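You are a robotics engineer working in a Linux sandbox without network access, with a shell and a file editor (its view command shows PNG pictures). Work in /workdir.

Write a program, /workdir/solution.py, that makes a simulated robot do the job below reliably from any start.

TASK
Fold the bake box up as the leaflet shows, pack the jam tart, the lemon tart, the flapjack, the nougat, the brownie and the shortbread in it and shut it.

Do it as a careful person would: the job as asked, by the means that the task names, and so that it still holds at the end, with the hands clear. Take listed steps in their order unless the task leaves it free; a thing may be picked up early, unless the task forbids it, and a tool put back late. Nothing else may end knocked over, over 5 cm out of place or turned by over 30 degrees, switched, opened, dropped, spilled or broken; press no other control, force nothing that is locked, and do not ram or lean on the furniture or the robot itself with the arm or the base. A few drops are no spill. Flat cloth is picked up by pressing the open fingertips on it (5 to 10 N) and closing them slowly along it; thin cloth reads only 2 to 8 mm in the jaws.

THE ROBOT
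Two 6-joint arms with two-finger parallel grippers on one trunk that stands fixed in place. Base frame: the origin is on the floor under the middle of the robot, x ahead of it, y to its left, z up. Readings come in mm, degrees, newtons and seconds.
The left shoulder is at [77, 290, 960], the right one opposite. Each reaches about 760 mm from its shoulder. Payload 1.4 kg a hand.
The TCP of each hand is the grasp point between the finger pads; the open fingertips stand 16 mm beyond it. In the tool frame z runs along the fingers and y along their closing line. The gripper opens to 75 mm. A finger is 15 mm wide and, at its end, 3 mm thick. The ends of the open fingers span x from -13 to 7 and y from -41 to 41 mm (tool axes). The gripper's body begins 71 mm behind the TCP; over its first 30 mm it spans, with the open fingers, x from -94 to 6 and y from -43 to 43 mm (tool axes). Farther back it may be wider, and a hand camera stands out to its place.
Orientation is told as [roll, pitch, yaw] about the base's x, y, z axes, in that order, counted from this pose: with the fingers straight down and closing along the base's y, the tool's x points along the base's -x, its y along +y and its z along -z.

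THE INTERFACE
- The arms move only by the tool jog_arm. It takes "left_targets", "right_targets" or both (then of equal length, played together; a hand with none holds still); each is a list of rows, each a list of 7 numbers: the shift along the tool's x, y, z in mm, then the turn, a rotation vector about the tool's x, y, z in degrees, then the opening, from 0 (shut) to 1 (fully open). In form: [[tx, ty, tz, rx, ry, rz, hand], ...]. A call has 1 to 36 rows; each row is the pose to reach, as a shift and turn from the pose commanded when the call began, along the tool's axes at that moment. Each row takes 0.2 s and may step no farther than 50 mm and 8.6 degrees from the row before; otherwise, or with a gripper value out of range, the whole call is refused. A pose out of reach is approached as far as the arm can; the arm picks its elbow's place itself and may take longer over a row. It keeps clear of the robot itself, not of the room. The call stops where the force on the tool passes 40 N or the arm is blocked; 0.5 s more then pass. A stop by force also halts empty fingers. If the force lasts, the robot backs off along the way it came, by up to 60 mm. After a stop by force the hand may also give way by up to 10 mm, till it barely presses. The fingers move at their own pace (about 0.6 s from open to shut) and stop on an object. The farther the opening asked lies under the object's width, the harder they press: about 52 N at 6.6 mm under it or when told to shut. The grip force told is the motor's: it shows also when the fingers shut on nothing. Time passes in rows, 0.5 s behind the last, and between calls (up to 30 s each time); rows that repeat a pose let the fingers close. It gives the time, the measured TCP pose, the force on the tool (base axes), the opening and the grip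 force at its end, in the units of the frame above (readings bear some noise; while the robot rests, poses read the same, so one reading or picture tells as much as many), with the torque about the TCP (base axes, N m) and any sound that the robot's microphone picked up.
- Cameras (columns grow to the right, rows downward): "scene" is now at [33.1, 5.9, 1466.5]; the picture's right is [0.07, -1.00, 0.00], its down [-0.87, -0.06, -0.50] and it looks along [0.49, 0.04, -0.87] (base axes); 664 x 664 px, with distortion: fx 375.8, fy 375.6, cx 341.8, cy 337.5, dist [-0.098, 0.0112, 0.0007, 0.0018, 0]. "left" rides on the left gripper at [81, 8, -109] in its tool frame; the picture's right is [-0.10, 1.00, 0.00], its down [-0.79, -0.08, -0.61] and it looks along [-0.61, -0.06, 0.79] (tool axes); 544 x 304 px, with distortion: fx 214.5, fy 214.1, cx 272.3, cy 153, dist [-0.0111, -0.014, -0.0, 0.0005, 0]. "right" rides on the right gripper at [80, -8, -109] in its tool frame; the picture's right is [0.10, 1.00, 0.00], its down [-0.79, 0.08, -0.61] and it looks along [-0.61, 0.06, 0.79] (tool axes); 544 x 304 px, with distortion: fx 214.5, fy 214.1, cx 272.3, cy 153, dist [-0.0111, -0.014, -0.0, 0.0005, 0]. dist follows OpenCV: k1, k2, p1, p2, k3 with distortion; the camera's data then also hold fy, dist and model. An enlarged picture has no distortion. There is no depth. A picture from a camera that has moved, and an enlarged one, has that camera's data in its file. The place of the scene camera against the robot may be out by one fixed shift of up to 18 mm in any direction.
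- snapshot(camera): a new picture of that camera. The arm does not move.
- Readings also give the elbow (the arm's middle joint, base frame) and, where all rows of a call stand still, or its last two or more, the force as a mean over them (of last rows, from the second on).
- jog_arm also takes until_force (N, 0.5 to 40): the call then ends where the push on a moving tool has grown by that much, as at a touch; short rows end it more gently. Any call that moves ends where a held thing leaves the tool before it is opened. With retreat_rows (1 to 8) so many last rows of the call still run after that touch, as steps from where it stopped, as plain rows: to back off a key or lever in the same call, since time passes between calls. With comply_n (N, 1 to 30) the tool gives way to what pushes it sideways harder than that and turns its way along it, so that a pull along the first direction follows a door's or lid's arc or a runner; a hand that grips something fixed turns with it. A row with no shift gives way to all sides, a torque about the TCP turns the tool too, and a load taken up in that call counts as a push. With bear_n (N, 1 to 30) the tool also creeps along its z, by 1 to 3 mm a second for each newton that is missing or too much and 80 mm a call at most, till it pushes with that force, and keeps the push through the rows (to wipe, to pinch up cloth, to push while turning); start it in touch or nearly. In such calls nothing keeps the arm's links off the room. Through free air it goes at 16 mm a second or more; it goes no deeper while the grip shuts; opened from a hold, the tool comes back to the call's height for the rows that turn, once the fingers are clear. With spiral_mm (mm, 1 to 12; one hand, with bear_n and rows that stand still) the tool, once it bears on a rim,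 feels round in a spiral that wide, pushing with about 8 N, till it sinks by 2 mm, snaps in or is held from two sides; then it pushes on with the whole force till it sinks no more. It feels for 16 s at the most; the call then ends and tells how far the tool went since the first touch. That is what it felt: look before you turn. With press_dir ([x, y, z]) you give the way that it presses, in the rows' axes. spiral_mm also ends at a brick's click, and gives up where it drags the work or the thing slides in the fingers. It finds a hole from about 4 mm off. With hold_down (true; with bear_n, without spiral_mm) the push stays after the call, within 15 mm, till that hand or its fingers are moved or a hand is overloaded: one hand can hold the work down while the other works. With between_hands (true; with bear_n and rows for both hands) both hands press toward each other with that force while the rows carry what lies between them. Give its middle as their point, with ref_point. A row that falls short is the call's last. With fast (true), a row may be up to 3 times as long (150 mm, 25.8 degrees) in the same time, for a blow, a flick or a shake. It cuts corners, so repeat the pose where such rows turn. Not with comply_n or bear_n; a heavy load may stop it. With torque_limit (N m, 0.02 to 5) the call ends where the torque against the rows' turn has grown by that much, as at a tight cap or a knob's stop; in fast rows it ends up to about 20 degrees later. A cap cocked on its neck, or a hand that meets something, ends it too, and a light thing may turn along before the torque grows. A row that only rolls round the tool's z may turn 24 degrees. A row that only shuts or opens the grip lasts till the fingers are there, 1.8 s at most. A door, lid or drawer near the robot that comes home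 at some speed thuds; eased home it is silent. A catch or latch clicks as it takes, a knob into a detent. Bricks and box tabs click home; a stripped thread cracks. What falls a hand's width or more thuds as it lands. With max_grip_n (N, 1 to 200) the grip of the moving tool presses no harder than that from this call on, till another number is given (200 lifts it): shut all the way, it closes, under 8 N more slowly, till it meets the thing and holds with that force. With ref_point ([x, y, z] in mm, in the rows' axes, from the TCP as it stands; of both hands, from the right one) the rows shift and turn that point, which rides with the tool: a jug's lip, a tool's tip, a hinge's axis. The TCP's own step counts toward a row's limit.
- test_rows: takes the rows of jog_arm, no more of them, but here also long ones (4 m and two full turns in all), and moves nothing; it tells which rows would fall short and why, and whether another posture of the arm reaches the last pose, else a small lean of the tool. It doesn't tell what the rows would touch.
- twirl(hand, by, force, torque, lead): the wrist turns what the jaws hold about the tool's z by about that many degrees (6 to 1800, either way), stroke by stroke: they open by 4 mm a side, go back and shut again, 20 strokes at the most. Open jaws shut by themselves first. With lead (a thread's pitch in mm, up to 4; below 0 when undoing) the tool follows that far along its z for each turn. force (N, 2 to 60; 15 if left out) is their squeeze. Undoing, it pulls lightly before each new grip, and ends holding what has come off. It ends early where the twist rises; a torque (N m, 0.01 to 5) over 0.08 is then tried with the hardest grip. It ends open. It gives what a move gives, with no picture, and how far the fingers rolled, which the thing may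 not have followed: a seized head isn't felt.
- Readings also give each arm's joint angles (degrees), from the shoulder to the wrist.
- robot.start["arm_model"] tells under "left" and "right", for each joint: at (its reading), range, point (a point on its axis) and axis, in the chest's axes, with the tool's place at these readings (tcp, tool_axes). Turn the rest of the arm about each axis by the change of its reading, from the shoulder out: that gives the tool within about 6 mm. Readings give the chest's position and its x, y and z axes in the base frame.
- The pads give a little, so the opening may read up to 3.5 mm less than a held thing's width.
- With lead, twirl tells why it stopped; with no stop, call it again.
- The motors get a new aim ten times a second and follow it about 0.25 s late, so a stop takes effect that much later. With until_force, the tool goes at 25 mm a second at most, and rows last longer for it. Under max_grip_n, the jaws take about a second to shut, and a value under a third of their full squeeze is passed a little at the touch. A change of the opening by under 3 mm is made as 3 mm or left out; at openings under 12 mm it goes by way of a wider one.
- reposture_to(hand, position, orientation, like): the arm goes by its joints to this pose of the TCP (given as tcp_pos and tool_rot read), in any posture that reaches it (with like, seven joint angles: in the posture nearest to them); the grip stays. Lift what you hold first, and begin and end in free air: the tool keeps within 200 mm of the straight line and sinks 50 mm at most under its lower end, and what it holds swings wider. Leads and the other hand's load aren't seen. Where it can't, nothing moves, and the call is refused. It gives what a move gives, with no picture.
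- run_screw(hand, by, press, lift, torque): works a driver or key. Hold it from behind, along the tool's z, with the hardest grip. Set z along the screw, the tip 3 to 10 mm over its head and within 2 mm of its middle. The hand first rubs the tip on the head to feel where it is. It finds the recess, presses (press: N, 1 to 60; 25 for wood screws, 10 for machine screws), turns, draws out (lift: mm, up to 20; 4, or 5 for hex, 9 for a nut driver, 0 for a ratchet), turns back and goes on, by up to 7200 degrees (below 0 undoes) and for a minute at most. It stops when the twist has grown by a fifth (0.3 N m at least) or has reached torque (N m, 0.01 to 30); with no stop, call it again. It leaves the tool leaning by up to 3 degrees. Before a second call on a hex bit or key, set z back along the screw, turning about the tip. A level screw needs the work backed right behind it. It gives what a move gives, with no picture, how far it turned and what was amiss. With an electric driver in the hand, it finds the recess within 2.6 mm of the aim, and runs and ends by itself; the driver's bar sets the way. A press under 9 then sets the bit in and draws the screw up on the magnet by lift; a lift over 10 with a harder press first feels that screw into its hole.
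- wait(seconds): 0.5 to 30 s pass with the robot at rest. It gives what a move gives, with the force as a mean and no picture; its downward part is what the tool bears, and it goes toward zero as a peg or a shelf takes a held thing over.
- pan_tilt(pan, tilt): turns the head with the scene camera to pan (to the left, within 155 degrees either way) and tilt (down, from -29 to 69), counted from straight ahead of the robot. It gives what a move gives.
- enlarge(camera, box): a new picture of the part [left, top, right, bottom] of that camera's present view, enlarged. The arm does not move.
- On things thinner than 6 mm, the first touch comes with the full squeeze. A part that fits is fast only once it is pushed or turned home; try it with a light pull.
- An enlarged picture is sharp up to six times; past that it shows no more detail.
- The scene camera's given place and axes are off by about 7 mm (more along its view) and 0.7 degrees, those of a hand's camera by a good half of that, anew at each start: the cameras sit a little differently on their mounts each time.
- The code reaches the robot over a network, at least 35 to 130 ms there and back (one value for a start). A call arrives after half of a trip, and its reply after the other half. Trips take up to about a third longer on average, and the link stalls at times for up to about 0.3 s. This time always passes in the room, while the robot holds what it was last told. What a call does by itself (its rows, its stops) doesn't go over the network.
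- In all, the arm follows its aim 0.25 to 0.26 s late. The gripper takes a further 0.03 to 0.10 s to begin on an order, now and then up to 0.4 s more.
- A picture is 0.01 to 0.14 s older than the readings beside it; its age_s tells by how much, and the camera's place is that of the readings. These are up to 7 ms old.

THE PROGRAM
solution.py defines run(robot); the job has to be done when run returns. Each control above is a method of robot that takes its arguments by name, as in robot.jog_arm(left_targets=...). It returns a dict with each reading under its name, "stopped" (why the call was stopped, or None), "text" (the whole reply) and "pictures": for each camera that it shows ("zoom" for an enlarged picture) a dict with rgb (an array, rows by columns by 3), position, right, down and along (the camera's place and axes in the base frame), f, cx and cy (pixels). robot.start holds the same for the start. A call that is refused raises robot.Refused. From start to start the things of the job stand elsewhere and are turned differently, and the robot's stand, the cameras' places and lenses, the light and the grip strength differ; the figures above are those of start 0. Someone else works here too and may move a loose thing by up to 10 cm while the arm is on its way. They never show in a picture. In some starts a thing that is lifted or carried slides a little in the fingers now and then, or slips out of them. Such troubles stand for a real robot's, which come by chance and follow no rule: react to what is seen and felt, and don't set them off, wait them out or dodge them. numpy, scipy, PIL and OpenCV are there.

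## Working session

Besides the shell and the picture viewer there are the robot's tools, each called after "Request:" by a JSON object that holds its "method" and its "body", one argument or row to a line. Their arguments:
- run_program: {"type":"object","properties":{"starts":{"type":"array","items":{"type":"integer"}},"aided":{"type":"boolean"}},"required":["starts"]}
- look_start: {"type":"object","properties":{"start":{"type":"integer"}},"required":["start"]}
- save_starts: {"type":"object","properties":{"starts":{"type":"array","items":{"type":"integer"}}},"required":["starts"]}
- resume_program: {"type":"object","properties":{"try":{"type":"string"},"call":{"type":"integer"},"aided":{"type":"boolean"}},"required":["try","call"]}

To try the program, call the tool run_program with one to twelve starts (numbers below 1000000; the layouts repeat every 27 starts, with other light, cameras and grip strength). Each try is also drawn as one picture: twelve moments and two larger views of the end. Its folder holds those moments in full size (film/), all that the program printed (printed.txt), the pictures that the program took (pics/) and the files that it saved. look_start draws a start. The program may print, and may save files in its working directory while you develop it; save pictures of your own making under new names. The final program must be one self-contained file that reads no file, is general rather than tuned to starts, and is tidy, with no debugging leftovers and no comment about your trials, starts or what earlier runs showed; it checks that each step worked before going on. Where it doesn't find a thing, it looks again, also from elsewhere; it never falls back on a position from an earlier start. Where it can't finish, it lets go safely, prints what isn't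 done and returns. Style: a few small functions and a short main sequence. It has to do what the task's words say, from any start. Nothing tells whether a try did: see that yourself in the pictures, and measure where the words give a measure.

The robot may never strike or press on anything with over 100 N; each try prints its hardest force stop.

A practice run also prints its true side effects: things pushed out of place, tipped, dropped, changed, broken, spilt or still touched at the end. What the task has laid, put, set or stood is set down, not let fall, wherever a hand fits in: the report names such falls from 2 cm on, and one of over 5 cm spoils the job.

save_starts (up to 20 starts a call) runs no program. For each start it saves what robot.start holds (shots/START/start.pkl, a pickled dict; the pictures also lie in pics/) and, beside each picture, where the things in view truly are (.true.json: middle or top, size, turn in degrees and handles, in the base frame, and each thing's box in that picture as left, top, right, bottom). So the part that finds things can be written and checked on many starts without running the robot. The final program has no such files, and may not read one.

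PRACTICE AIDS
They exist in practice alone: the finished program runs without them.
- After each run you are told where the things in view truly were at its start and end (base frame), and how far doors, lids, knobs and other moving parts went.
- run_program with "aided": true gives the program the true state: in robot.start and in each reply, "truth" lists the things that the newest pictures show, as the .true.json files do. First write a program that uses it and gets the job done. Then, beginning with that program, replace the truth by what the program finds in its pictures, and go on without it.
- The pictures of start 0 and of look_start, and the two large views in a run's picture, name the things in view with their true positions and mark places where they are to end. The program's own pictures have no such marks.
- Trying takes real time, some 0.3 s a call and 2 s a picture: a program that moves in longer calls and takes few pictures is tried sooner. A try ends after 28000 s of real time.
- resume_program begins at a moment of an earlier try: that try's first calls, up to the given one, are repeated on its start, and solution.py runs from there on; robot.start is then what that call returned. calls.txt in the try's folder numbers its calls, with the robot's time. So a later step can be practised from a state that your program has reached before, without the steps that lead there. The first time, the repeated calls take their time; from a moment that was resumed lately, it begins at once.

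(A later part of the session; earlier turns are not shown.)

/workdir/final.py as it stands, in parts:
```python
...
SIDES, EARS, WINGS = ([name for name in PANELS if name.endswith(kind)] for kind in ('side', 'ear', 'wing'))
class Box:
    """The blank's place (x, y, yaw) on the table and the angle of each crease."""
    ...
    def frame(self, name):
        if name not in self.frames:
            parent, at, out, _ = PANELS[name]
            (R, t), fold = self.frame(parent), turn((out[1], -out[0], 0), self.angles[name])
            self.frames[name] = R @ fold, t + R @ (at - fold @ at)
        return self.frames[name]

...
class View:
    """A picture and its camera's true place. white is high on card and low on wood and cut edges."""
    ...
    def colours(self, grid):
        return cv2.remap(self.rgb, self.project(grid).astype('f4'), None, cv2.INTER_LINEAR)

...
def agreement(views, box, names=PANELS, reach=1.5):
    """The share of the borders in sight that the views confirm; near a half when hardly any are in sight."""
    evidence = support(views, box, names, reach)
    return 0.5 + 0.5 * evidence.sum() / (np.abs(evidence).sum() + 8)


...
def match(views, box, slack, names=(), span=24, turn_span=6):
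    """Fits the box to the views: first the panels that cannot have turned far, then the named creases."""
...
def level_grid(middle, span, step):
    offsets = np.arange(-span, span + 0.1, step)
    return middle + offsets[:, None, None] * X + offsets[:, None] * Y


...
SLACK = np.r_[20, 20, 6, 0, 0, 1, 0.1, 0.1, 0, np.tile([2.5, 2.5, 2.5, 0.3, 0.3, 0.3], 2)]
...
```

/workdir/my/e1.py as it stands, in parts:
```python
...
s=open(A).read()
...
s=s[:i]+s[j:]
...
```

```bash
cd /workdir && sed -n 55,299p src/a_arm.py; cat mk.sh mkfinal.py; ls my/*.py | tr '\n' ' '
```

```text
def polar(a, b, angle):
    return a * np.cos(np.radians(angle)) + b * np.sin(np.radians(angle))


def aim(azimuth, tilt, roll):
    """The fingers point down, lean by tilt toward azimuth, and are rolled about themselves."""
    return turn(UP, azimuth) @ turn(-Y, tilt) @ turn(UP, roll) @ DOWN


def chain(hand, q):
    """The joints' places and axes, the TCP and the tool's axes at these joint angles."""
    p, R, points, axes = SHOULDER[hand], np.eye(3), [], []
    for axis, angle, link in zip((UP, Y, Y, Y, UP, X), q - [0, 0, 90, 0, 0, 0],
                                 ((20, 0, 0), (0, 0, 264), (245, 0, 60), (74, 0, 0), (0, 0, 0), (166.3, 0, -44))):
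        points.append(p)
        axes.append(R @ axis)
        R = R @ turn(axis, angle)
        p = p + R @ link
    return np.array(points), np.array(axes), p, R @ turn(Y, 90)


def forward(hand, q):
    return chain(hand, q)[2:]


def inverse(hand, p, R):
    """The joint angles of tool poses, and how many degrees each pose keeps from the nearest limit."""
    w = p - 166.3 * R[..., 2] - 44 * R[..., 0] - SHOULDER[hand]
    azimuth = np.degrees(np.arctan2(w[..., 1], w[..., 0]))
    R = turn(UP, -azimuth) @ R
    yaw = np.degrees(np.arcsin(np.clip(R[..., 1, 2], -1, 1)))
    pitch = np.arctan2(-R[..., 0, 2], -R[..., 2, 2]) + np.pi / 2
    r, h = np.hypot(w[..., 0], w[..., 1]) - 20 - 74 * np.cos(pitch), w[..., 2] + 74 * np.sin(pitch)
    d, a, b = np.minimum(np.hypot(r, h), 514.1), 264.0, 252.2
    shoulder = 90 - np.degrees(np.arctan2(h, r) + np.arccos(np.clip((a * a + d * d - b * b) / (2 * a * d), -1, 1)))
    elbow = 193.76 - np.degrees(np.arccos(np.clip((a * a + b * b - d * d) / (2 * a * b), -1, 1)))
    pitch = np.degrees(pitch)
    M = np.swapaxes(turn(Y, pitch) @ turn(UP, yaw) @ turn(Y, 90), -1, -2) @ R
    roll = np.degrees(np.arctan2(M[..., 1, 0], M[..., 0, 0]))
    q = np.stack([azimuth, shoulder, elbow, pitch - shoulder - elbow + 90, yaw, roll], -1)
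    return q, np.minimum(np.minimum(q - LIMITS[0], LIMITS[1] - q).min(-1), a + b - np.hypot(r, h))


class Pose:
    """A hand's true pose and opening, with the force that it is to exert at a point."""

    def __init__(self, point, R, gap, force=(0, 0, 0), tool_point=TIP):
        self.point, self.R, self.gap, self.force = np.array(point, float), R, gap, np.array(force, float)
        self.p, self.extra = self.point - R @ tool_point, np.zeros(6)

    def shifted(self, by, gap=None):
        return Pose(self.p + self.R @ TIP + by, self.R, self.gap if gap is None else gap)

    def finger(self, sign):
        return self.p + self.R @ (TIP + sign * self.gap / 2 * Y)

    def hull(self):
        """Points all over the hand and its camera."""
        return (HAND + self.gap / 2 * np.outer(FINGER_SIDE, Y)) @ self.R.T + self.p


def hand_shape():
    """Points on the shut hand in the tool's axes, and the way each goes as it opens."""
    points = []
    for z, x0, thick in ((15.5, -8, 3.5), (5, -15, 5), (-5, -22, 7), (-17, -31, 10), (-30, -42, 14), (-42, -52, 19), (-55, -68, 25)):
        points += [(x, s * y, z, s) for x in np.linspace(x0, 5, 2 - x0 // 20) for s in (-1, 1) for y in (0, thick)]
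    points += [(x, y, z, 0) for x in np.linspace(-94, 6, 5) for y in np.linspace(-55, 55, 5) for z in (-72, -100)]
    points += [(-44 + 32 * np.cos(a), 32 * np.sin(a), z, 0) for a in np.arange(6) * np.pi / 3 for z in (-130, -160, -190)]
    points += [(88 + x, y, -118 + z, 0) for x in (-17, 17) for y in (-22, 22) for z in (-17, 17)]
    points += [(x, 0, -149 + 0.3 * x, 0) for x in (10, 40)]
    return np.array(points)[:, :3], np.array(points)[:, 3]


HAND, FINGER_SIDE = hand_shape()
CORNERS = np.array([*itertools.product((-94, 6), (-55, 55), (-72, -100)), *itertools.product([105], (-22, 22), (-101, -135)), TIP])


def arm_balls(hand, poses):
    """Balls (x, y, z, radius) that cover the arm and its hand in these poses."""
    balls = []
    for pose in poses:
        joints = chain(hand, inverse(hand, pose.p, pose.R)[0])[0]
        line = np.vstack([np.linspace(joints[1], joints[2], 5), np.linspace(joints[2], joints[3], 6), joints[4]])
        balls += [np.c_[line, [66] * 5 + [50] * 7], np.c_[pose.hull(), np.full(len(HAND), 3)]]
    return np.vstack(balls)


def arm_parts(hand, pose):
    """Groups of points whose outlines cover the arm in a picture."""
    hull, (joints, axes) = pose.hull(), chain(hand, inverse(hand, pose.p, pose.R)[0])[:2]
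    ball = 62 * np.vstack([np.eye(3), -np.eye(3), unit(np.array(list(itertools.product((-1, 1), repeat=3))))])
    kink = 0.73 * joints[2] + 0.27 * joints[3] + 0.18 * np.cross(joints[3] - joints[2], axes[2])
    links = [np.vstack([end + ball for end in ends]) for ends in (joints[1:3], [kink, *joints[2:4]], joints[3:5])]
    return [hull[FINGER_SIDE == 1], hull[FINGER_SIDE == -1], hull[(FINGER_SIDE == 0) & (HAND[:, 0] < 8)], hull[HAND[:, 0] > 8]] + links


def clearance(a, b):
    return (cdist(a[:, :3], b[:, :3]) - a[:, 3:] - b[:, 3]).min()


def leeway(hand, p, R):
    """How far tool poses keep from the joints' limits and from the board that the arms stand on."""
    x, z = (R[..., k, :] @ CORNERS.T + p[..., k, None] for k in (0, 2))
    return np.minimum(inverse(hand, p, R)[1], 0.8 * np.maximum(x - 182, z - 888).min(-1))


def reach(hand, poses):
    return leeway(hand, np.array([x.p for x in poses]), np.array([x.R for x in poses])).min()


def in_steps(stations, step):
    """The rows (place, axes, opening) that lead from the first station through the others, slowly near the table."""
    rows = []
    for (p0, R0, g0), (p1, R1, g1) in zip(stations, stations[1:]):
        spin, most = spin_of(R0.T @ R1), min(step, 14 if min(p0[2], p1[2]) < TABLE + 70 else 45)
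        n = int(max(np.linalg.norm(p1 - p0) / most, np.linalg.norm(spin) / min(8, step))) + 1
        rows += [(p0 + t * (p1 - p0), R0 @ spun(t * spin), g0 + t * (g1 - g0)) for t in np.arange(1, n + 1) / n]
    return rows


def way_over(hand, here, goal, height):
    """The poses that lead up, across by the joints, and down to the goal."""
    def raised(pose, most=np.inf):
        high = pose.shifted(np.clip(TABLE + height - pose.point[2], 0, most) * UP)
        home = unit((SHOULDER[hand] - high.p) * [1, 1, 0])
        for _ in range(15):
            if inverse(hand, high.p, high.R)[0][2] >= LIMITS[0, 2] + 3:
                break
            high = high.shifted(8 * home)
        return high
    start, end = (inverse(hand, pose.p, pose.R)[0] for pose in (raised(here), raised(goal)))
    across = [forward(hand, q) for q in np.linspace(start, end, int(np.abs(start - end).max() / 7) + 2)]
    return [raised(here, 60), raised(here)] + [raised(Pose(p + R @ TIP, R, goal.gap)) for p, R in across[1:]] + [raised(goal, 60), goal]


class Arms:
    """Moves the hands by true poses: it allows for the joints' zero errors and for their give under load."""

    def __init__(self, robot):
        self.robot, self.reply = robot, robot.start
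        self.zero = {h: np.zeros(6) for h in HANDS}
        self.laden, self.clicks = False, 0
        self.lose_track()

    def lose_track(self):
        """At the start and after a stop, only the readings tell what the arms were last told."""
        self.told = {h: (*self.read(h), self.gap(h)) for h in HANDS}
        self.trail = {h: self.joints(h) - self.zero[h] for h in HANDS}
        self.unsure = set(HANDS)

    def read(self, hand):
        R = Rotation.from_euler('xyz', self.reply[hand + '_tool_rot'], degrees=True).as_matrix() @ DOWN
        return np.array(self.reply[hand + '_tcp_pos'], float), R

    def gap(self, hand):
        return self.reply[hand + '_finger_gap']

    def joints(self, hand):
        return inverse(hand, *self.read(hand))[0] + self.zero[hand]

    def pose(self, hand):
        p, R = forward(hand, self.joints(hand))
        return Pose(p + R @ TIP, R, self.gap(hand))

    def posture(self, hand, pose):
        """The joint angles for a pose. Where the wrist does not bend so far, the fingertips still go to their place."""
        q, (low, high) = inverse(hand, pose.p, pose.R)[0], (0.985 * LIMITS + self.zero[hand])[:, 3:]
        for _ in range(3):
            if np.any((q[3:] < low) | (q[3:] > high)):
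                R = forward(hand, np.r_[q[:3], np.clip(q[3:], low, high)])[1]
                q = inverse(hand, pose.point + R @ pose.R.T @ (pose.p - pose.point), R)[0]
        return q

    def command(self, hand, pose):
        q = self.posture(hand, pose)
        points, axes = chain(hand, q)[:2]
        give = np.degrees(np.cross(axes, pose.point - points) @ pose.force / STIFFNESS)
        q = q - self.zero[hand]
        self.trail[hand] = np.clip(self.trail[hand], q - FRICTION, q + FRICTION)
        return (*forward(hand, np.clip(2 * q - self.trail[hand] + give + pose.extra, *0.985 * LIMITS)), pose.gap)

    def move(self, hand, way, step=30.0, **options):
        """Goes through these poses, by at most step mm in a row. A slip of card or a row that falls short does not end it."""
        rows = in_steps([self.told[hand]] + [self.command(hand, pose) for pose in way], step)
        while rows:
            due, rows = len(rows), in_steps([self.told[hand]] + rows, step)
            count, (p0, R0, _) = math.ceil(len(rows) / math.ceil(len(rows) / 36)), self.told[hand]
            targets = [[*map(float, R0.T @ (p - p0)), *map(float, spin_of(R0.T @ R)), float(np.clip(g / 75, 0, 1))] for p, R, g in rows[:count]]
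            self.reply = self.robot.jog_arm(**{hand + '_targets': targets}, **options)
            self.told[hand], stop, short = rows[count - 1], self.reply['stopped'], self.reply['text'].partition('out of reach')[2]
            self.clicks += self.reply['text'].count('click')
            if stop or short:
                self.lose_track()
                note('STOP ' + (stop or short[30:].split(chr(10))[0])[:90], hand)
                lost = self.laden and (self.gap(hand) < 12 or self.reply[hand + '_finger_force'] < 0.3)
                if stop and (lost or 'left the tool' not in stop):
                    self.laden &= not lost
                    raise Trouble(f'the {hand} arm was stopped: {stop}')
                count = int(re.search(r'row (\d+)', f'{stop or short} row {count}')[1])
                self.anchor(hand)
            rows = rows[max(count, len(rows) - due + 1):]

    def follow(self, hand, way, most=8.0, extra=np.zeros(6), tries=1, **options):
        """Goes pose by pose, and makes up for what the soft joints lag with up to so much more force."""
        for pose in way:
            for _ in range(tries):
                pose.extra = extra
                self.move(hand, [pose], 14, **options)
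                extra = extra + 0.8 * (self.posture(hand, pose) - self.joints(hand))
                extra = extra / max(1, np.abs(np.radians(extra) * STIFFNESS / LEVERS).max() / most)
                if np.linalg.norm(self.pose(hand).p - pose.p) < 7:
                    break
        return extra

    def travel(self, hand, goal, height=130):
        """Goes to the goal over the top of things, and slowly where it is low."""
        way = way_over(hand, self.pose(hand).shifted(0 * UP, self.told[hand][2]), goal, height)
        idle = arm_balls(other(hand), [self.pose(other(hand))])
        room = [clearance(arm_balls(hand, [pose]), idle) for pose in way]
        if min(room) < min(8, room[0] - 3):
            raise Trouble(f'the other arm is in the way of the {hand} one')
        self.move(hand, way, 45)

    def park(self, *hands):
        for hand in hands:
            if np.linalg.norm(self.pose(hand).p - PARKED[hand].p) > 30:
                self.travel(hand, PARKED[hand])
            if hand in self.unsure:
                self.anchor(hand)

    def anchor(self, hand):
        """Rows count from the pose last commanded, which only an absolute move makes known."""
        p, R = self.told[hand][:2]
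        self.reply = self.robot.reposture_to(hand=hand, position=p.tolist(), like=list(self.reply[hand + '_joint angles']),
                                             orientation=Rotation.from_matrix(R @ DOWN).as_euler('xyz', degrees=True).tolist())
        self.unsure.discard(hand)

    def wait(self, seconds):
        self.reply = self.robot.wait(seconds=seconds)


# From here the hands' cameras overlook the box, and the arms hide nothing from the head.
PARKED = {'left': Pose([254, 495, 995], aim(-25, 31, 8), 75), 'right': Pose([310, -350, 1075], aim(25, 34, 5), 75)}
#!/bin/bash
cd /workdir; cat src/[a-y]_*.py > core.py
import re
L=[l for l in open('/workdir/core.py').read().split('\n') if not re.match(r'\s*(note|keep|zoom)\(',l)]
open('/workdir/final.py','w').write('\n'.join(L))
my/cal1.py my/cal2.py my/cal3.py my/ck.py my/cl.py my/dev_v5.py my/draw.py my/dry.py my/e1.py my/e2.py my/e3.py my/ed.py my/ends.py my/es.py my/ex.py my/exp_fold.py my/exp_grip.py my/exp_grip2.py my/exp_grip3.py my/exp_grip5.py my/exp_grip6.py my/exp_grip7.py my/exp_grip_last.py my/exp_lock.py my/exp_roll.py my/exp_shut.py my/f1.py my/f2.py my/f3.py my/f4.py my/f5.py my/f6.py my/f_pack_v26.py my/fb.py my/fb2.py my/fb3.py my/feas.py my/fh.py my/fv.py my/gj.py my/gs.py my/gs2.py my/gs3.py my/gs4.py my/gs5.py my/kin.py my/l20.py my/l21.py my/lay.py my/mt.py my/ns.py my/off.py my/ov.py my/p193.py my/p221.py my/p221b.py my/peek.py my/pk.py my/pk2.py my/pk3.py my/pk4.py my/pk5.py my/pk6.py my/pk7.py my/rb.py my/rb2.py my/rect.py my/reg.py my/rf.py my/rl.py my/seq.py my/solution_096.py my/st.py my/stub.py my/sv.py my/t1.py my/t10.py my/t11.py my/t12.py my/t13.py my/t14.py my/t15.py my/t16.py my/t17.py my/t18.py my/t19.py my/t2.py my/t3.py my/t322.py my/t4.py my/t5.py my/t6.py my/t7.py my/t8.py my/t9.py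 my/tips.py my/top.py my/tov.py my/tov2.py my/tr.py my/u1.py my/u2.py my/u3.py my/u4.py my/u5.py my/u6.py my/u7.py my/u8.py my/u9.py my/w1.py my/w2.py my/w3.py my/w4.py my/wt.py my/wt2.py my/yw.py 
```

```bash
cd /workdir && cat src/c_see.py; cat runs/098_start335/pics/911_zoom.json; nproc
```

```text
def edge_table():
    """Points along the panels' edges and slots: their panel, place and way out, and whether the card is cut there."""
    rows = []
    slots = [np.array([(u, -66.7), (u + 35, -66.7), (u + 35, -71.6), (u, -71.6)]) for u in (-68, 33)]
    for index, outline in [(i, panel[3]) for i, panel in enumerate(PANELS.values())] + [(0, slot) for slot in slots]:
        for a, b in zip(outline, np.roll(outline, -1, 0)):
            count, out = int(np.linalg.norm(b - a) / 6), unit(np.array([b[1] - a[1], a[0] - b[0]]))
            for point in a + np.outer((np.arange(count) + 0.5) / max(count, 1), b - a):
                beyond = [i for i, panel in enumerate(PANELS.values())
                          if cv2.pointPolygonTest(panel[3].astype('f4'), point + out, False) > 0]
                rows.append((index, (*point, 0), (*out, 0), beyond in ([], [index]), beyond == [index]))
    return [np.array(column) for column in zip(*rows)]


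EDGE_PANEL, EDGE_POINT, EDGE_OUT, EDGE_CUT, EDGE_SLOT = edge_table()
CONVEX = [ConvexHull(panel[3]).equations for panel in PANELS.values()]


def on_panels(names):
    return np.array([name in names for name in PANELS])[EDGE_PANEL]


def edges(box):
    """The edge points of the box, their ways out and their panels' normals."""
    R, t = (np.array(x)[EDGE_PANEL] for x in zip(*map(box.frame, PANELS)))
    return (R @ EDGE_POINT[..., None])[..., 0] + t, (R @ EDGE_OUT[..., None])[..., 0], R[..., 2]


def first_hit(box, eye, points):
    """How far along the ray to each point the box is met: 1 at the point, infinite where it is missed."""
    nearest = np.full(len(points), np.inf)
    for name, sides in zip(PANELS, CONVEX):
        R, t = box.frame(name)
        start, rays = (eye - t) @ R, (points - eye) @ R
        far = -start[2] / np.where(rays[:, 2] == 0, 1e-9, rays[:, 2])
        inside = ((start + far[:, None] * rays)[:, :2] @ sides[:, :2].T + sides[:, 2]).max(1) < 0.3
        nearest = np.where(inside & (far > 0), np.minimum(nearest, far), nearest)
    return nearest


SHADE = 0.35


class View:
    """A picture and its camera's true place. white is high on card and low on wood and cut edges."""

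    def __init__(self, picture):
        self.picture, self.eye = picture, np.array(picture['position'], float)
        self.axes = np.array([picture['right'], picture['down'], picture['along']], float)
        self.rgb = gaussian_filter(picture['rgb'].astype('f4'), (0.7, 0.7, 0))
        self.white, self.shade = (self.rgb[..., 2] + 4) / (self.rgb[..., 0] + 35), -SHADE * np.log(self.rgb[..., 0] + 20)

    def moved(self, shift, R, pivot=0):
        """This view with its camera turned about the pivot and then shifted."""
        view = copy.copy(self)
        view.eye, view.axes = pivot + shift + R @ (self.eye - pivot), self.axes @ R.T
        return view

    def along_with(self, old, new):
        """This view, moved as a box moves from its old place to its new one."""
        return self.moved(new.at(0, 0) - old.at(0, 0), turn(UP, new.place[2] - old.place[2]), old.at(0, 0))

    def depth(self, points):
        return (points - self.eye) @ self.axes[2]

    def project(self, points):
        x, y, z = np.moveaxis((points - self.eye) @ self.axes.T, -1, 0)
        x, y = np.clip([x, y] / np.maximum(z, 1), -1.7, 1.7)
        k1, k2, p1, p2, _ = self.picture.get('dist', np.zeros(5))
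        r2, f = x * x + y * y, self.picture['f']
        k = 1 + k1 * r2 + k2 * r2 * r2
        x, y = x * k + 2 * p1 * x * y + p2 * (r2 + 2 * x * x), y * k + p1 * (r2 + 2 * y * y) + 2 * p2 * x * y
        return np.stack([x * f + self.picture['cx'], y * self.picture.get('fy', f) + self.picture['cy']], -1)

    def sample(self, pixels, layer='white'):
        return map_coordinates(getattr(self, layer), np.moveaxis(pixels[..., ::-1], -1, 0), order=1, cval=np.nan)

    def colours(self, grid):
        return cv2.remap(self.rgb, self.project(grid).astype('f4'), None, cv2.INTER_LINEAR)

    def blank_out(self, groups):
        """Leaves out what these groups of points cover."""
        mask = np.zeros(self.white.shape, 'u1')
        for points in groups:
            if np.sum(self.depth(points) > 25) > 2:
                cv2.fillConvexPoly(mask, cv2.convexHull(self.project(points[self.depth(points) > 25]).astype('i4')), 1)
        self.white = np.where(cv2.dilate(mask, np.ones((11, 11))) > 0, np.nan, self.white)


class Borders:
    """The places where a view should show card ending: white card at a cut edge or against the table, or a steep face's shade."""

    def __init__(self, view, box, names=PANELS):
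        points, outs, normals = edges(box)
        index = np.tile(np.nonzero(on_panels(names) & (view.depth(points) > 40) & np.isfinite(view.sample(view.project(points))))[0], 2)
        face = np.repeat([CARD / 2, -CARD / 2], len(index) // 2)
        points, outs, normals = points[index] + face[:, None] * normals[index], outs[index], normals[index]
        far = np.linalg.norm(points - view.eye, axis=1)[:, None]
        rays, pixel = (points - view.eye) / far, far / view.picture['f']
        runs = np.cross(outs, normals)
        across = unit(np.cross(rays, runs))
        across *= np.sign(np.sum(across * (outs * -np.sum(rays * normals, 1)[:, None] + normals * np.sum(rays * outs, 1)[:, None]), 1)
                          * face)[:, None]
        cut = EDGE_CUT[index] & (-np.sum(rays * outs, 1) * CARD > 1.2 * pixel[:, 0])
        facing = np.sum(rays * normals, 1) * face < 0
        inner, here, outer = first_hit(box, view.eye, np.vstack([points + k * across for k in (-3, 0, 4)])).reshape(3, -1)
        keep = np.isfinite(inner) & (np.minimum(inner, here) > 1 - 14 / far[:, 0])
        steep = facing & (normals[:, 2] * np.sign(face) < 0.85)
        keep &= np.where(EDGE_SLOT[index], face > 0, cut | steep | (facing & np.isinf(outer)))
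        pixels = view.project(points)
        spacing = view.project(points + 6 * runs) - pixels + 1e-9
        keep &= index % np.ceil(4 / np.linalg.norm(spacing, axis=1)) == 0
        normals = unit(spacing)[:, ::-1] * [1, -1]
        normals *= np.sign(np.sum(normals * (view.project(points + across) - pixels), 1))[:, None]
        self.index, self.points, self.pixels, self.normals, self.steep, self.plain = (
            x[keep] for x in (index, points, pixels, normals, steep, cut | np.isinf(outer) | EDGE_SLOT[index]))
        lengths = np.clip(np.linalg.norm(spacing[keep], axis=1), 4, 12)
        crowd = np.maximum(0, 1 - cdist(self.pixels, self.pixels) / lengths[:, None]) * (self.normals @ self.normals.T > 0.7)
        self.weights = lengths / 6 / crowd.sum(1)

    def slopes(self, view, box, pivot, creases):
        """By how many pixels the borders move with the box's place, the camera's pose and the creases' angles."""
        def about(axis, point):
            return np.radians(np.cross(axis, self.points - point))
        still = 0 * self.points
        moves = [still + X, still + Y, about(UP, box.at(0, 0))] + [still - a for a in np.eye(3)] + [about(-a, pivot) for a in np.eye(3)]
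        for name in creases:
            middle, out, inward = box.crease(name)
            moves.append(about(np.cross(out, inward), middle) * on_panels(family(name))[self.index, None])
        return np.sum((view.project(self.points + moves) - self.pixels) * self.normals, -1).T

    def find(self, view, reach):
        """How far off the clearest drop in whiteness or shade lies, in pixels, and how clear it is; nan where hidden."""
        steps = np.arange(-reach - 1.5, reach + 1.6, 0.5)
        pixels, steps = self.pixels[:, None] + steps[:, None] * self.normals[:, None], steps[2:-2]
        profiles = np.array([view.sample(pixels) * self.plain[:, None], view.sample(pixels, 'shade') * self.steep[:, None]])
        drops = (profiles[..., :-4] - profiles[..., 4:]).max(0)
        best = np.nan_to_num(drops * np.exp(-0.5 * (steps / (reach + 1)) ** 2))[:, 1:-1].argmax(1) + 1
        a, b, c = (drops[np.arange(len(best)), best + k] for k in (-1, 0, 1))
        return steps[best] + 0.25 * np.clip((a - c) / np.minimum(a - 2 * b + c, -1e-6), -2, 2), b + 0 * drops.sum(1)

    def evidence(self, view, reach=1.5):
        """For each border point in sight, its share of the picture's edges: counted against it where the picture shows none."""
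        drops = self.find(view, reach)[1]
        return (self.weights * np.clip(drops / 0.04 - 1, np.where(EDGE_CUT[self.index] & self.plain, -1, -0.2), 1))[np.isfinite(drops)]


def edge_maps(view, radius):
    """For eight directions, how clearly the whiteness drops that way within the radius of each pixel."""
    slopes, disc = np.gradient(gaussian_filter(view.white, 0.8)), cv2.getStructuringElement(cv2.MORPH_ELLIPSE, (2 * radius + 1,) * 2)
    drops = [-2.5 * (np.cos(a) * slopes[1] + np.sin(a) * slopes[0]) - 1.5 * np.hypot(*slopes) for a in np.arange(8) * np.pi / 4]
    maps = [cv2.blur(cv2.dilate(np.clip(np.nan_to_num(drop) / 0.025 - 0.3, 0, 1).astype('f4'), disc), (radius | 1,) * 2) for drop in drops]
    return np.pad(np.where(np.isnan(view.white), 0.4, maps), ((0, 0), (1, 1), (1, 1)), constant_values=0.4)


def likely_places(view, box, span, turn_span, names):
    """The box at the places near its own that fit the view, best first."""
    borders, step, middle = Borders(view, box, names), np.clip(span / 9, 3, 12), box.at(0, 0)
    maps = edge_maps(view, int(0.8 * step * view.picture['f'] / np.linalg.norm(middle - view.eye)) + 1)
    shifts, scores, places = level_grid(0, span, step).reshape(-1, 3), [], []
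    for yaw in np.arange(-turn_span, turn_span + 0.1, step / 2.5):
        pixels = view.project((borders.points - middle) @ turn(UP, yaw).T + middle + shifts[:, None])
        column, row = np.moveaxis(np.clip(pixels + 1.5, 0, np.array(maps.shape[:0:-1]) - 1).astype(int), -1, 0)
        way = np.round((np.degrees(np.arctan2(*borders.normals.T[::-1])) - yaw) / 45).astype(int) % 8
        scores += list(maps[way, row, column].sum(1) - 2 * np.linalg.norm(shifts, axis=1) / span)
        places += list(box.place + shifts + yaw * UP)
    scores, places = np.array(scores), np.array(places)
    for _ in range(4):
        yield box.but(place=places[scores.argmax()])
        scores[np.linalg.norm((places - places[scores.argmax()]) * [1, 1, 2], axis=1) < 3.5 * step] = -np.inf


def support(views, box, names=PANELS, reach=1.5):
    """The evidence of all the views for these panels' borders."""
    return np.concatenate([Borders(view, box, names).evidence(view, reach) for view in views])


def agreement(views, box, names=PANELS, reach=1.5):
    """The share of the borders in sight that the views confirm; near a half when hardly any are in sight."""
    evidence = support(views, box, names, reach)
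    return 0.5 + 0.5 * evidence.sum() / (np.abs(evidence).sum() + 8)


def likely_angles(views, box, names):
    """The box with those angles of a chain of creases that fit the views, best first."""
    ranges = [np.arange(-45.0 if name in EARS else 0, 110, 3.3 * len(names)) for name in names]
    angles = np.array(list(itertools.product(*ranges)))
    options = [box.but(dict(zip(names, row))) for row in angles]
    scores = np.array([support(views, option, family(names[0]), 2.5 * len(names)).sum() for option in options])
    for _ in range(2 * len(names)):
        yield options[scores.argmax()]
        scores[np.abs(angles - angles[scores.argmax()]).max(1) < 12] = -np.inf


def refine(views, box, slack, loose=(), names=PANELS, reaches=(6, 6, 4, 2.5, 1.5)):
    """Fits the loose creases and, within their slack, the box's place and each camera's pose to the borders in the views."""
    def state(x):
        poses, turns = x[3:len(slack)].reshape(-1, 2, 3), x[len(slack):]
        return ([view.moved(shift, spun(spin), pivot) for view, (shift, spin) in zip(views, poses)],
                box.but({name: box.angles[name] + by for name, by in zip(loose, turns)}, box.place + x[:3]))
    loose, pivot = sorted({*loose, *box.loose()}), box.at(0, 60)
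    spread = np.r_[slack, [5] * len(loose)]
    x = 0 * spread
    for reach in reaches:
        (cameras, model), parts = state(x * spread), []
        for camera, own in zip(cameras, np.eye(len(views))):
            borders = Borders(camera, model, names)
            slopes, (offsets, drops) = borders.slopes(camera, model, pivot, loose), borders.find(camera, reach)
            parts.append((np.c_[slopes[:, :3], np.kron(own, slopes[:, 3:9]), slopes[:, 9:]] * spread,
                          np.nan_to_num(offsets), borders.weights * (drops > 0.04)))
        (slopes, offsets, weights), step = map(np.concatenate, zip(*parts)), 0 * x
        for _ in range(5):
            weighted = slopes.T * weights / (4 + (5 * (slopes @ step - offsets) / reach) ** 2)
            step = np.linalg.solve(weighted @ slopes + np.eye(len(x)), weighted @ offsets - x)
        x += step
    return state(x * spread)


def match(views, box, slack, names=(), span=24, turn_span=6):
    """Fits the box to the views: first the panels that cannot have turned far, then the named creases."""
    def merit(fit):
        return support(*fit, steady).sum() - 10 * np.linalg.norm((fit[1].place - box.place)[:2]) / span
    steady = PANELS.keys() - {child for name in names for child in family(name)}
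    fits = [refine(views[:1], guess, slack[:9], (), steady, (12, 8) * (span > 50) + (6, 6, 4, 2.5, 1.5))
            for guess in (box, *likely_places(views[0], box, span, turn_span, steady))]
    return match_creases(*refine(views, max(fits, key=merit)[1], slack, (), steady, (8, 6, 4, 2.5, 1.5)), slack, names)


def match_creases(views, box, slack, names):
    """Fits the named creases anew, whatever their angles were thought to be."""
    def merit(fit):
        return support(*fit).sum() - 0.1 * sum(abs(fit[1].angles[name] - box.angles[name]) for name in names)
    best = box
    for name in names:
        if PANELS[name][0] not in names:
            linked = [child for child in family(name) if child in names]
            guesses = [best, *likely_angles(views, best, linked)]
            views, best = max((refine(views, guess, np.array(slack) / 2, linked, reaches=(5, 3, 1.5)) for guess in guesses), key=merit)
    return views, best


def level_grid(middle, span, step):
    offsets = np.arange(-span, span + 0.1, step)
    return middle + offsets[:, None, None] * X + offsets[:, None] * Y


def opened(mask, size):
    return cv2.morphologyEx(np.uint8(mask), cv2.MORPH_OPEN, np.ones((size, size)))


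def filled(mask):
    """The convex hull of each patch of a mask."""
    hulls = [cv2.convexHull(patch) for patch in cv2.findContours(np.uint8(mask), cv2.RETR_EXTERNAL, cv2.CHAIN_APPROX_SIMPLE)[0]]
    return cv2.drawContours(np.zeros(mask.shape, 'u1'), hulls, -1, 1, -1) > 0


def depth_in(mask):
    """How far inside a mask of 4 mm cells each cell lies; below 0 outside it."""
    inside, outside = (np.minimum(cv2.distanceTransform(np.uint8(part), cv2.DIST_L2, 5), 250) for part in (mask, ~mask))
    return 4 * (inside - outside)


class TableMap:
    """The wooden top round the blank, and the other things on it."""

    def __init__(self, view, blank):
        self.grid = grid = level_grid((500, 100, TABLE), 700, 4)
        colours = np.log(cv2.GaussianBlur(view.colours(grid), (0, 0), 1) + 10)
        warmth, light = colours[..., 0] - colours[..., 2], colours[..., 0]
        away = -depth_in(np.isfinite(first_hit(blank, view.eye, grid.reshape(-1, 3))).reshape(light.shape))
        ring = (away > 20) & (away < 70)
        free = opened((warmth > 0.35 * np.median(warmth[ring])) & (light > np.median(light[ring]) - 0.4) | (away < 14), 5)
        labels = cv2.connectedComponents(opened(free, 11))[1]
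        self.top = depth_in(filled(labels == np.median(labels[away < 0])))
        self.things = depth_in(filled(opened((self.top > 20) & (free == 0) & np.isfinite(view.sample(view.project(grid))), 4)))

    def lookup(self, field, points):
        return map_coordinates(field, np.moveaxis(points - self.grid[0, 0, :2], -1, 0) / 4, order=1, cval=-99)

    def on_top(self, points):
        return self.lookup(self.top, points)

    def free(self, points, overhang, berth):
        """Above 0 at the points (x, y) that are on the top, or nearly, and clear of the other things."""
        return np.minimum(self.lookup(self.top, points) + overhang, self.lookup(-self.things, points) - berth)
{"position": [30.1, 8.0, 1464.0], "right": [0.1035, -0.9946, 0.0], "down": [-0.8789, -0.0915, -0.4681], "along": [0.4656, 0.0485, -0.8837], "f": 1915.6, "cx": 646.1, "cy": 300.1, "age_s": 0.04}2
```

```bash
cd /workdir && cat src/d_plan.py; grep -n -A22 "^class Jaws" src/*.py | cut -d- -f3-; cat my/ends.py; ls runs/098_start335
```

```text
class Jaws:
    """Poses of a hand that closes across a crease. Tilt raises the outer finger; lean and along suit the arm's reach."""

    def __init__(self, box, name, sign, lean, along):
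        crease, self.out, _ = box.crease(name)
        self.sign, self.across = sign, np.cross(self.out, UP)
        self.foot = np.array([*crease[:2], TABLE]) + along * self.across
        self.level = turn(self.out, lean) @ np.column_stack([-sign * self.across, sign * self.out, -UP])
        self.sideways = self.across * (self.level[:, 2] @ self.across) / self.level[2, 2]

    def __call__(self, inward, height, tilt, gap, push=(0, 0), finger=-1, squeeze=0.0, share=0.0):
        """The inner (-1) or outer (1) fingertip lies so far inward of the crease and so high, and pushes (inward, down)."""
        pose = Pose(self.foot - inward * self.out + height * (UP + self.sideways), turn(self.across, tilt) @ self.level,
                    gap - squeeze, -push[0] * self.out - push[1] * UP, TIP + finger * self.sign * gap / 2 * Y)
        pose.point = pose.point - finger * share * gap * self.out
        return pose


def jaw_styles(alongs, leans=(-20, -10, 0, 10, 20)):
    return {(sign, lean, along): 0.4 * abs(lean) + 0.04 * abs(along) for sign in (1, -1) for lean in leans for along in alongs}


def room_round(pose, balls):
    """How far the hand keeps from these balls, and its body from what may lie on the table."""
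    hull = pose.hull()
    return min(clearance(np.c_[hull, np.full(len(hull), -1.5)], balls), hull[FINGER_SIDE == 0, 2].min() - TABLE - 22)


BULK = np.array([[-44, 0, -166, 60], [-44, 0, -86, 62], [88, 0, -118, 28], [-15, 0, -15, 35]])


class Work:
    """A hand's piece of work: its key poses in each style, the styles' costs, and the other hand's work that helps with it."""

    def __init__(self, box, keys, styles, touched, helper=None, hands=HANDS, berth=10):
        home = box.but(place=(0, 0, 0))
        walls, ways = home.balls(touched), [keys(home, *style) for style in styles]
        room = np.array([min(room_round(pose, walls) for pose in way) for way in ways])
        self.keys, self.styles, self.helper, self.hands = keys, list(styles), helper, hands
        self.costs = np.array(list(styles.values())) + 2 * np.maximum(0, berth - room)
        self.p, self.R = np.array([[x.p for x in way] for way in ways]), np.array([[x.R for x in way] for way in ways])
        self.feet = np.array([[x.point for x in way if x.force[2] < 0 and x.point[2] < TABLE + 5] or [home.at(0, 0)] for way in ways])
        self.bulk = np.array([[[*(x.p + x.R @ ball[:3]), ball[3]] for x in way for ball in BULK] for way in ways])
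        if helper:
            self.apart = np.array([[clearance(mine, theirs) for theirs in helper.bulk] for mine in self.bulk])

    def shun(self, failed):
        for work in filter(None, (self, self.helper)):
            work.costs += [5 * failed.count(style) for style in work.styles]

    def scores(self, hand, places, table):
        """How well the hand can work in each style with the box at each of the places. It needs the table under it where it
        presses down, and has to leave room for the other hand."""
        Z = turn(UP, places[:, 2])[:, None, None]
        p, feet = ((Z @ points[..., None])[..., 0] + places[:, None, None] * [1, 1, 0] for points in (self.p, self.feet))
        scores = np.minimum(leeway(hand, p, Z @ self.R).min(-1), np.minimum(table.on_top(feet[..., :2]).min(-1), 25)) - self.costs
        if self.helper:
            pairs = np.minimum(self.helper.scores(other(hand), places, table)[:, None], (self.apart - 15) / 1.5 - self.helper.costs)
            scores = np.minimum(scores, pairs.max(2) + 4) + 0.01 * scores
        return scores


def pin_pose(box, spot, yaw, tilt):
    """Both fingertips press the box down at the spot (u, v)."""
    return Pose(box.at(*spot, CARD), aim(box.place[2] + yaw, tilt, 0), 70, -23 * UP)


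def pin_work(box, spots):
    """The ways to pin the box at one of the spots, each of which has its cost."""
    styles = {(spot, yaw, tilt): cost + 0.12 * abs(tilt) for spot, cost in spots.items() for yaw in range(0, 360, 30)
              for tilt in (0, 15, 30, 42, -20) if abs(spot[0]) + 35 * abs(np.sin(np.radians(yaw))) < 80}
    return Work(box, lambda *style: [pin_pose(*style)], styles, (), berth=16)


def best_plan(work, box, table, hand, scores):
    """The plan (score, hand, style, the other hand's style) for the best of the styles, with the arms clear of each other."""
    style, helper = work.styles[scores.argmax()], work.helper
    if not helper:
        return scores.max(), hand, style, None
    keys, helps, best = work.keys(box, *style), helper.scores(other(hand), box.place[None], table)[0], (-99, None)
    busy = arm_balls(hand, keys + [keys[1].shifted(90 * UP)] + way_over(hand, PARKED[hand], keys[0], box.height() + 50)[-7::2])
    helps = np.minimum(helps, work.apart[scores.argmax()] / 1.5 - helper.costs)
    for i in np.argsort(-helps):
        if helps[i] <= max(best[0], -8):
            break
        room = clearance(arm_balls(other(hand), helper.keys(box, *helper.styles[i])), busy)
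        best = max(best, (min(helps[i], room - 25 - helper.costs[i]), helper.styles[i]), key=lambda b: b[0])
    return min(scores.max(), best[0] + 4), hand, style, best[1]


def plan_here(work, box, table):
    plans = [best_plan(work, box, table, hand, work.scores(hand, box.place[None], table)[0]) for hand in work.hands]
    return max(plans, key=lambda plan: plan[0])


def grip_work(box, sides):
    """The ways to take one of these side walls between the fingers."""
    def keys(box, side, sign, lean):
        astride = Jaws(box, side, sign, lean, 0)(-2 - 0.35 * (90 - box.angles[side]), 22, 0, 38, finger=0)
        return [astride, astride.shifted(0 * UP, 0)]
    styles = {(side, sign, lean): 0.15 * abs(lean) for side in sides for sign in (1, -1) for lean in (-30, -15, 0, 15, 30)}
    return Work(box, keys, styles, sides)


def push_work(box):
    """The ways to push the flat blank straight at its centre of weight, with both fingertips on the table against an edge."""
    def keys(box, heading, roll, tilt):
        yaw = box.place[2] + heading
        ahead, R = polar(X, Y, yaw), aim(yaw, tilt, roll)
        corner = max(([-8, 0, 15.5], [5, 0, 15.5]), key=lambda point: R @ point @ (0.2 * ahead - UP))
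        spot = box.at(*{0: (-138, 55), 90: (0, -175), 180: (138, 55), 270: (0, 305)}[heading])
        return [Pose(spot - away * ahead, R, 70, force * ahead - 5 * UP, np.array(corner)) for away, force in ((18, 0), (0, 2))]
    styles = {(heading, roll, tilt): 0.1 * abs(tilt) for heading in range(0, 360, 90) for roll in (0, 180) for tilt in range(-36, 37, 12)}
    return Work(box, keys, styles, (), berth=0)


def slide_work(box):
    """The box is slid by a side wall, or pushed while none stands."""
    sides = [side for side in SIDES if box.angles[side] > 70]
    return grip_work(box, sides) if sides else push_work(box)


def room_at(box, table, places):
    """Above 0 at the places where the box lies on the table, but for its very ends, and clear of all else."""
    points = box.but(place=(0, 0, 0)).footprint()
    spots = (points @ turn(UP, -places[:, 2]))[..., :2] + places[:, None, :2]
    return table.free(spots, 60, np.interp(points[:, 2] - TABLE, [3, 50], [23, -15])).min(1)


def slides(box, table):
    """The places that a few straight slides lead to, cheapest first: (cost, place, (shift, hand, style) of the first slide)."""
    size, step, grips = np.array([17, 21, 37]), np.array([20, 20, 10]), slide_work(box)
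    start = np.clip(np.rint((box.place - [250, 10, box.place[2] - 180]) / step), 0, size - 1)
    cells = np.array(list(np.ndindex(*size)))
    places = box.place + (cells - start) * step
    room = room_at(box, table, places)
    holds = np.full((len(places), 2, len(grips.styles)), -99, 'f4')
    for part in np.array_split(np.nonzero(room > min(0, room_at(box, table, box.place[None])[0] - 4))[0], 20):
        holds[part] = np.stack([grips.scores(hand, places[part], table) for hand in HANDS], 1)
    ends, pushed = np.nonzero((room > 0) & (holds.max((1, 2)) > 3))[0], grips.styles[0][0] not in SIDES

    def from_cell(cell):
        line = np.rint(np.linspace(cell, cells[ends], 9)).astype(int)
        worst = holds.reshape(*size, -1)[tuple(np.moveaxis(line, -1, 0))].min(0)
        shift = (cells[ends] - cell) * step
        if pushed:
            aheads = np.array([polar(X, Y, box.place[2] + heading) for heading, _, _ in grips.styles * 2])
            worst[np.linalg.norm(np.cross(shift[:, None] * [1, 1, 9], aheads), axis=2) > 0.2 * shift @ aheads.T] = -99
        cost = 1 + (0.03 if pushed else 0.012) * np.hypot(*shift[:, :2].T) + 0.02 * np.abs(shift[:, 2])
        return cost + np.interp(worst.max(1), [-4, 3, 14], [28, 11, 0], left=np.inf), worst.argmax(1)
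    (costs, grip), first, before = from_cell(start), np.arange(len(ends)), np.inf
    for most in (12, 20, 30):
        hubs, before = np.nonzero((costs < most) & (costs < before - 2))[0], np.where(costs < most, costs, np.inf)
        for hub in np.random.default_rng(0).permutation(hubs)[:2400 // holds[0].size]:
            total = costs[hub] + from_cell(cells[ends[hub]])[0]
            first[total < costs], costs = first[hub], np.minimum(costs, total)
    costs += 0.015 * np.hypot(*(places[ends, :2] - [380, 160]).T) + 0.03 * np.abs((places[ends, 2] + 195) % 360 - 180)
    hand, style = np.divmod(grip[first], len(grips.styles))
    return [(costs[i], places[ends[i]], (places[ends[first[i]]] - box.place, HANDS[hand[i]], grips.styles[style[i]]))
            for i in np.argsort(costs) if costs[i] < np.inf]


def plan_move(work, box, table):
    """The work's score at the best place that the box can be slid to, and the first slide on the way there."""
    options, tried, best = slides(box, table), [], (-999, -999, None)
    for batch in (options[i:i + 200] for i in range(0, len(options), 200)):
        costs, places = (np.array([option[k] for option in batch]) for k in (0, 1))
        if 25 - work.costs.min() - costs[0] < best[0] + 2:
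            break
        for hand in work.hands:
            scores = work.scores(hand, places, table)
            hopes = scores.max(1) - costs
            for i in np.argsort(-hopes):
                if hopes[i] > max(best[0] + 1, -25) and not any(hand == h and np.abs(places[i] - p).sum() < 35 for h, p in tried):
                    tried.append((hand, places[i]))
                    score = best_plan(work, box.but(place=places[i]), table, hand, scores[i])[0]
                    best = max(best, (score - costs[i], score, batch[i][2]), key=lambda b: b[0])
    return best[1:]
src/d_plan.py:3:class Jaws:
    """Poses of a hand that closes across a crease. Tilt raises the outer finger; lean and along suit the arm's reach."""

    def __init__(self, box, name, sign, lean, along):
        crease, self.out, _ = box.crease(name)
        self.sign, self.across = sign, np.cross(self.out, UP)
        self.foot = np.array([*crease[:2], TABLE]) + along * self.across
        self.level = turn(self.out, lean) @ np.column_stack([-sign * self.across, sign * self.out, -UP])
        self.sideways = self.across * (self.level[:, 2] @ self.across) / self.level[2, 2]

    def __call__(self, inward, height, tilt, gap, push=(0, 0), finger=-1, squeeze=0.0, share=0.0):
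        """The inner (-1) or outer (1) fingertip lies so far inward of the crease and so high, and pushes (inward, down)."""
        pose = Pose(self.foot - inward * self.out + height * (UP + self.sideways), turn(self.across, tilt) @ self.level,
                    gap - squeeze, -push[0] * self.out - push[1] * UP, TIP + finger * self.sign * gap / 2 * Y)
        pose.point = pose.point - finger * share * gap * self.out
        return pose


def jaw_styles(alongs, leans=(-20, -10, 0, 10, 20)):
    return {(sign, lean, along): 0.4 * abs(lean) + 0.04 * abs(along) for sign in (1, -1) for lean in leans for along in alongs}


def room_round(pose, balls):
import sys,glob,cv2,numpy as np
ims=[]
for d in sorted(glob.glob('/workdir/runs/%03d_start*'%int(sys.argv[1]))):
    al=sorted(glob.glob(d+'/pics/*.png'),key=lambda f:int(f.split('/')[-1].split('_')[0]))
    row=[]
    for f in (al[-3],al[-1]):
        im=cv2.imread(f); s=min(260/im.shape[1],230/im.shape[0]); im=cv2.resize(im,None,fx=s,fy=s,interpolation=cv2.INTER_AREA)
        row.append(np.pad(im,((0,230-im.shape[0]),(0,260-im.shape[1]),(0,0))))
    im=np.hstack(row); cv2.putText(im,d.split('start')[1],(3,16),0,.6,(0,255,0),2); ims.append(im)
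while len(ims)%3: ims.append(0*ims[0])
cv2.imwrite('/workdir/my/v.jpg',np.vstack([np.hstack(ims[i:i+3]) for i in range(0,len(ims),3)]),[cv2.IMWRITE_JPEG_QUALITY,90])
calls.txt
film
film.png
pics
printed.txt
solution.py
```

```bash
cd /workdir && cat > my/b335.py <<'E'
import sys,json; sys.path.insert(0,'/workdir')
from final import *
def load(p):
    d=json.load(open(p+'.json')); d['rgb']=cv2.imread(p+'.png')[...,::-1].copy(); return View(d)
ang={n:90 for n in SIDES+EARS+['front wall','wall top','inner wall']+WINGS}|{'back wall':25,'lid flap':50}
T=[]
for k,yaw in (('843',-35),('864',-35),('873',4)):
    v=load(f'runs/098_start335/pics/{k}_zoom')
    (s,),b=match([v],Box((380,130,yaw),ang),SLACK[:9],(),100,20)
    print(k,b.place.round(1),agreement([s],b))
    R,t=b.frame('base'); g=level_grid(np.array([0,0,21.5]),105,0.4)@R.T+t
    im=np.clip(s.colours(g)*1.5,0,255).astype('u1')[...,::-1].copy()
    for u in (-86,-71,71,86): cv2.line(im,(0,int((u+105)/.4)),(600,int((u+105)/.4)),(0,255,0),1)
    T.append(im)
cv2.imwrite('my/w.jpg',np.hstack(T))
E
time python3 my/b335.py
```

```text
843 [372.5 117.3 -32.8] 0.8487003790604346
864 [371.8 116.2 -33.8] 0.8308480383917904
873 [372.2 164.1   5.1] 0.7888890289129232
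real	0m3.192s
user	0m5.102s
sys	0m0.151s
```

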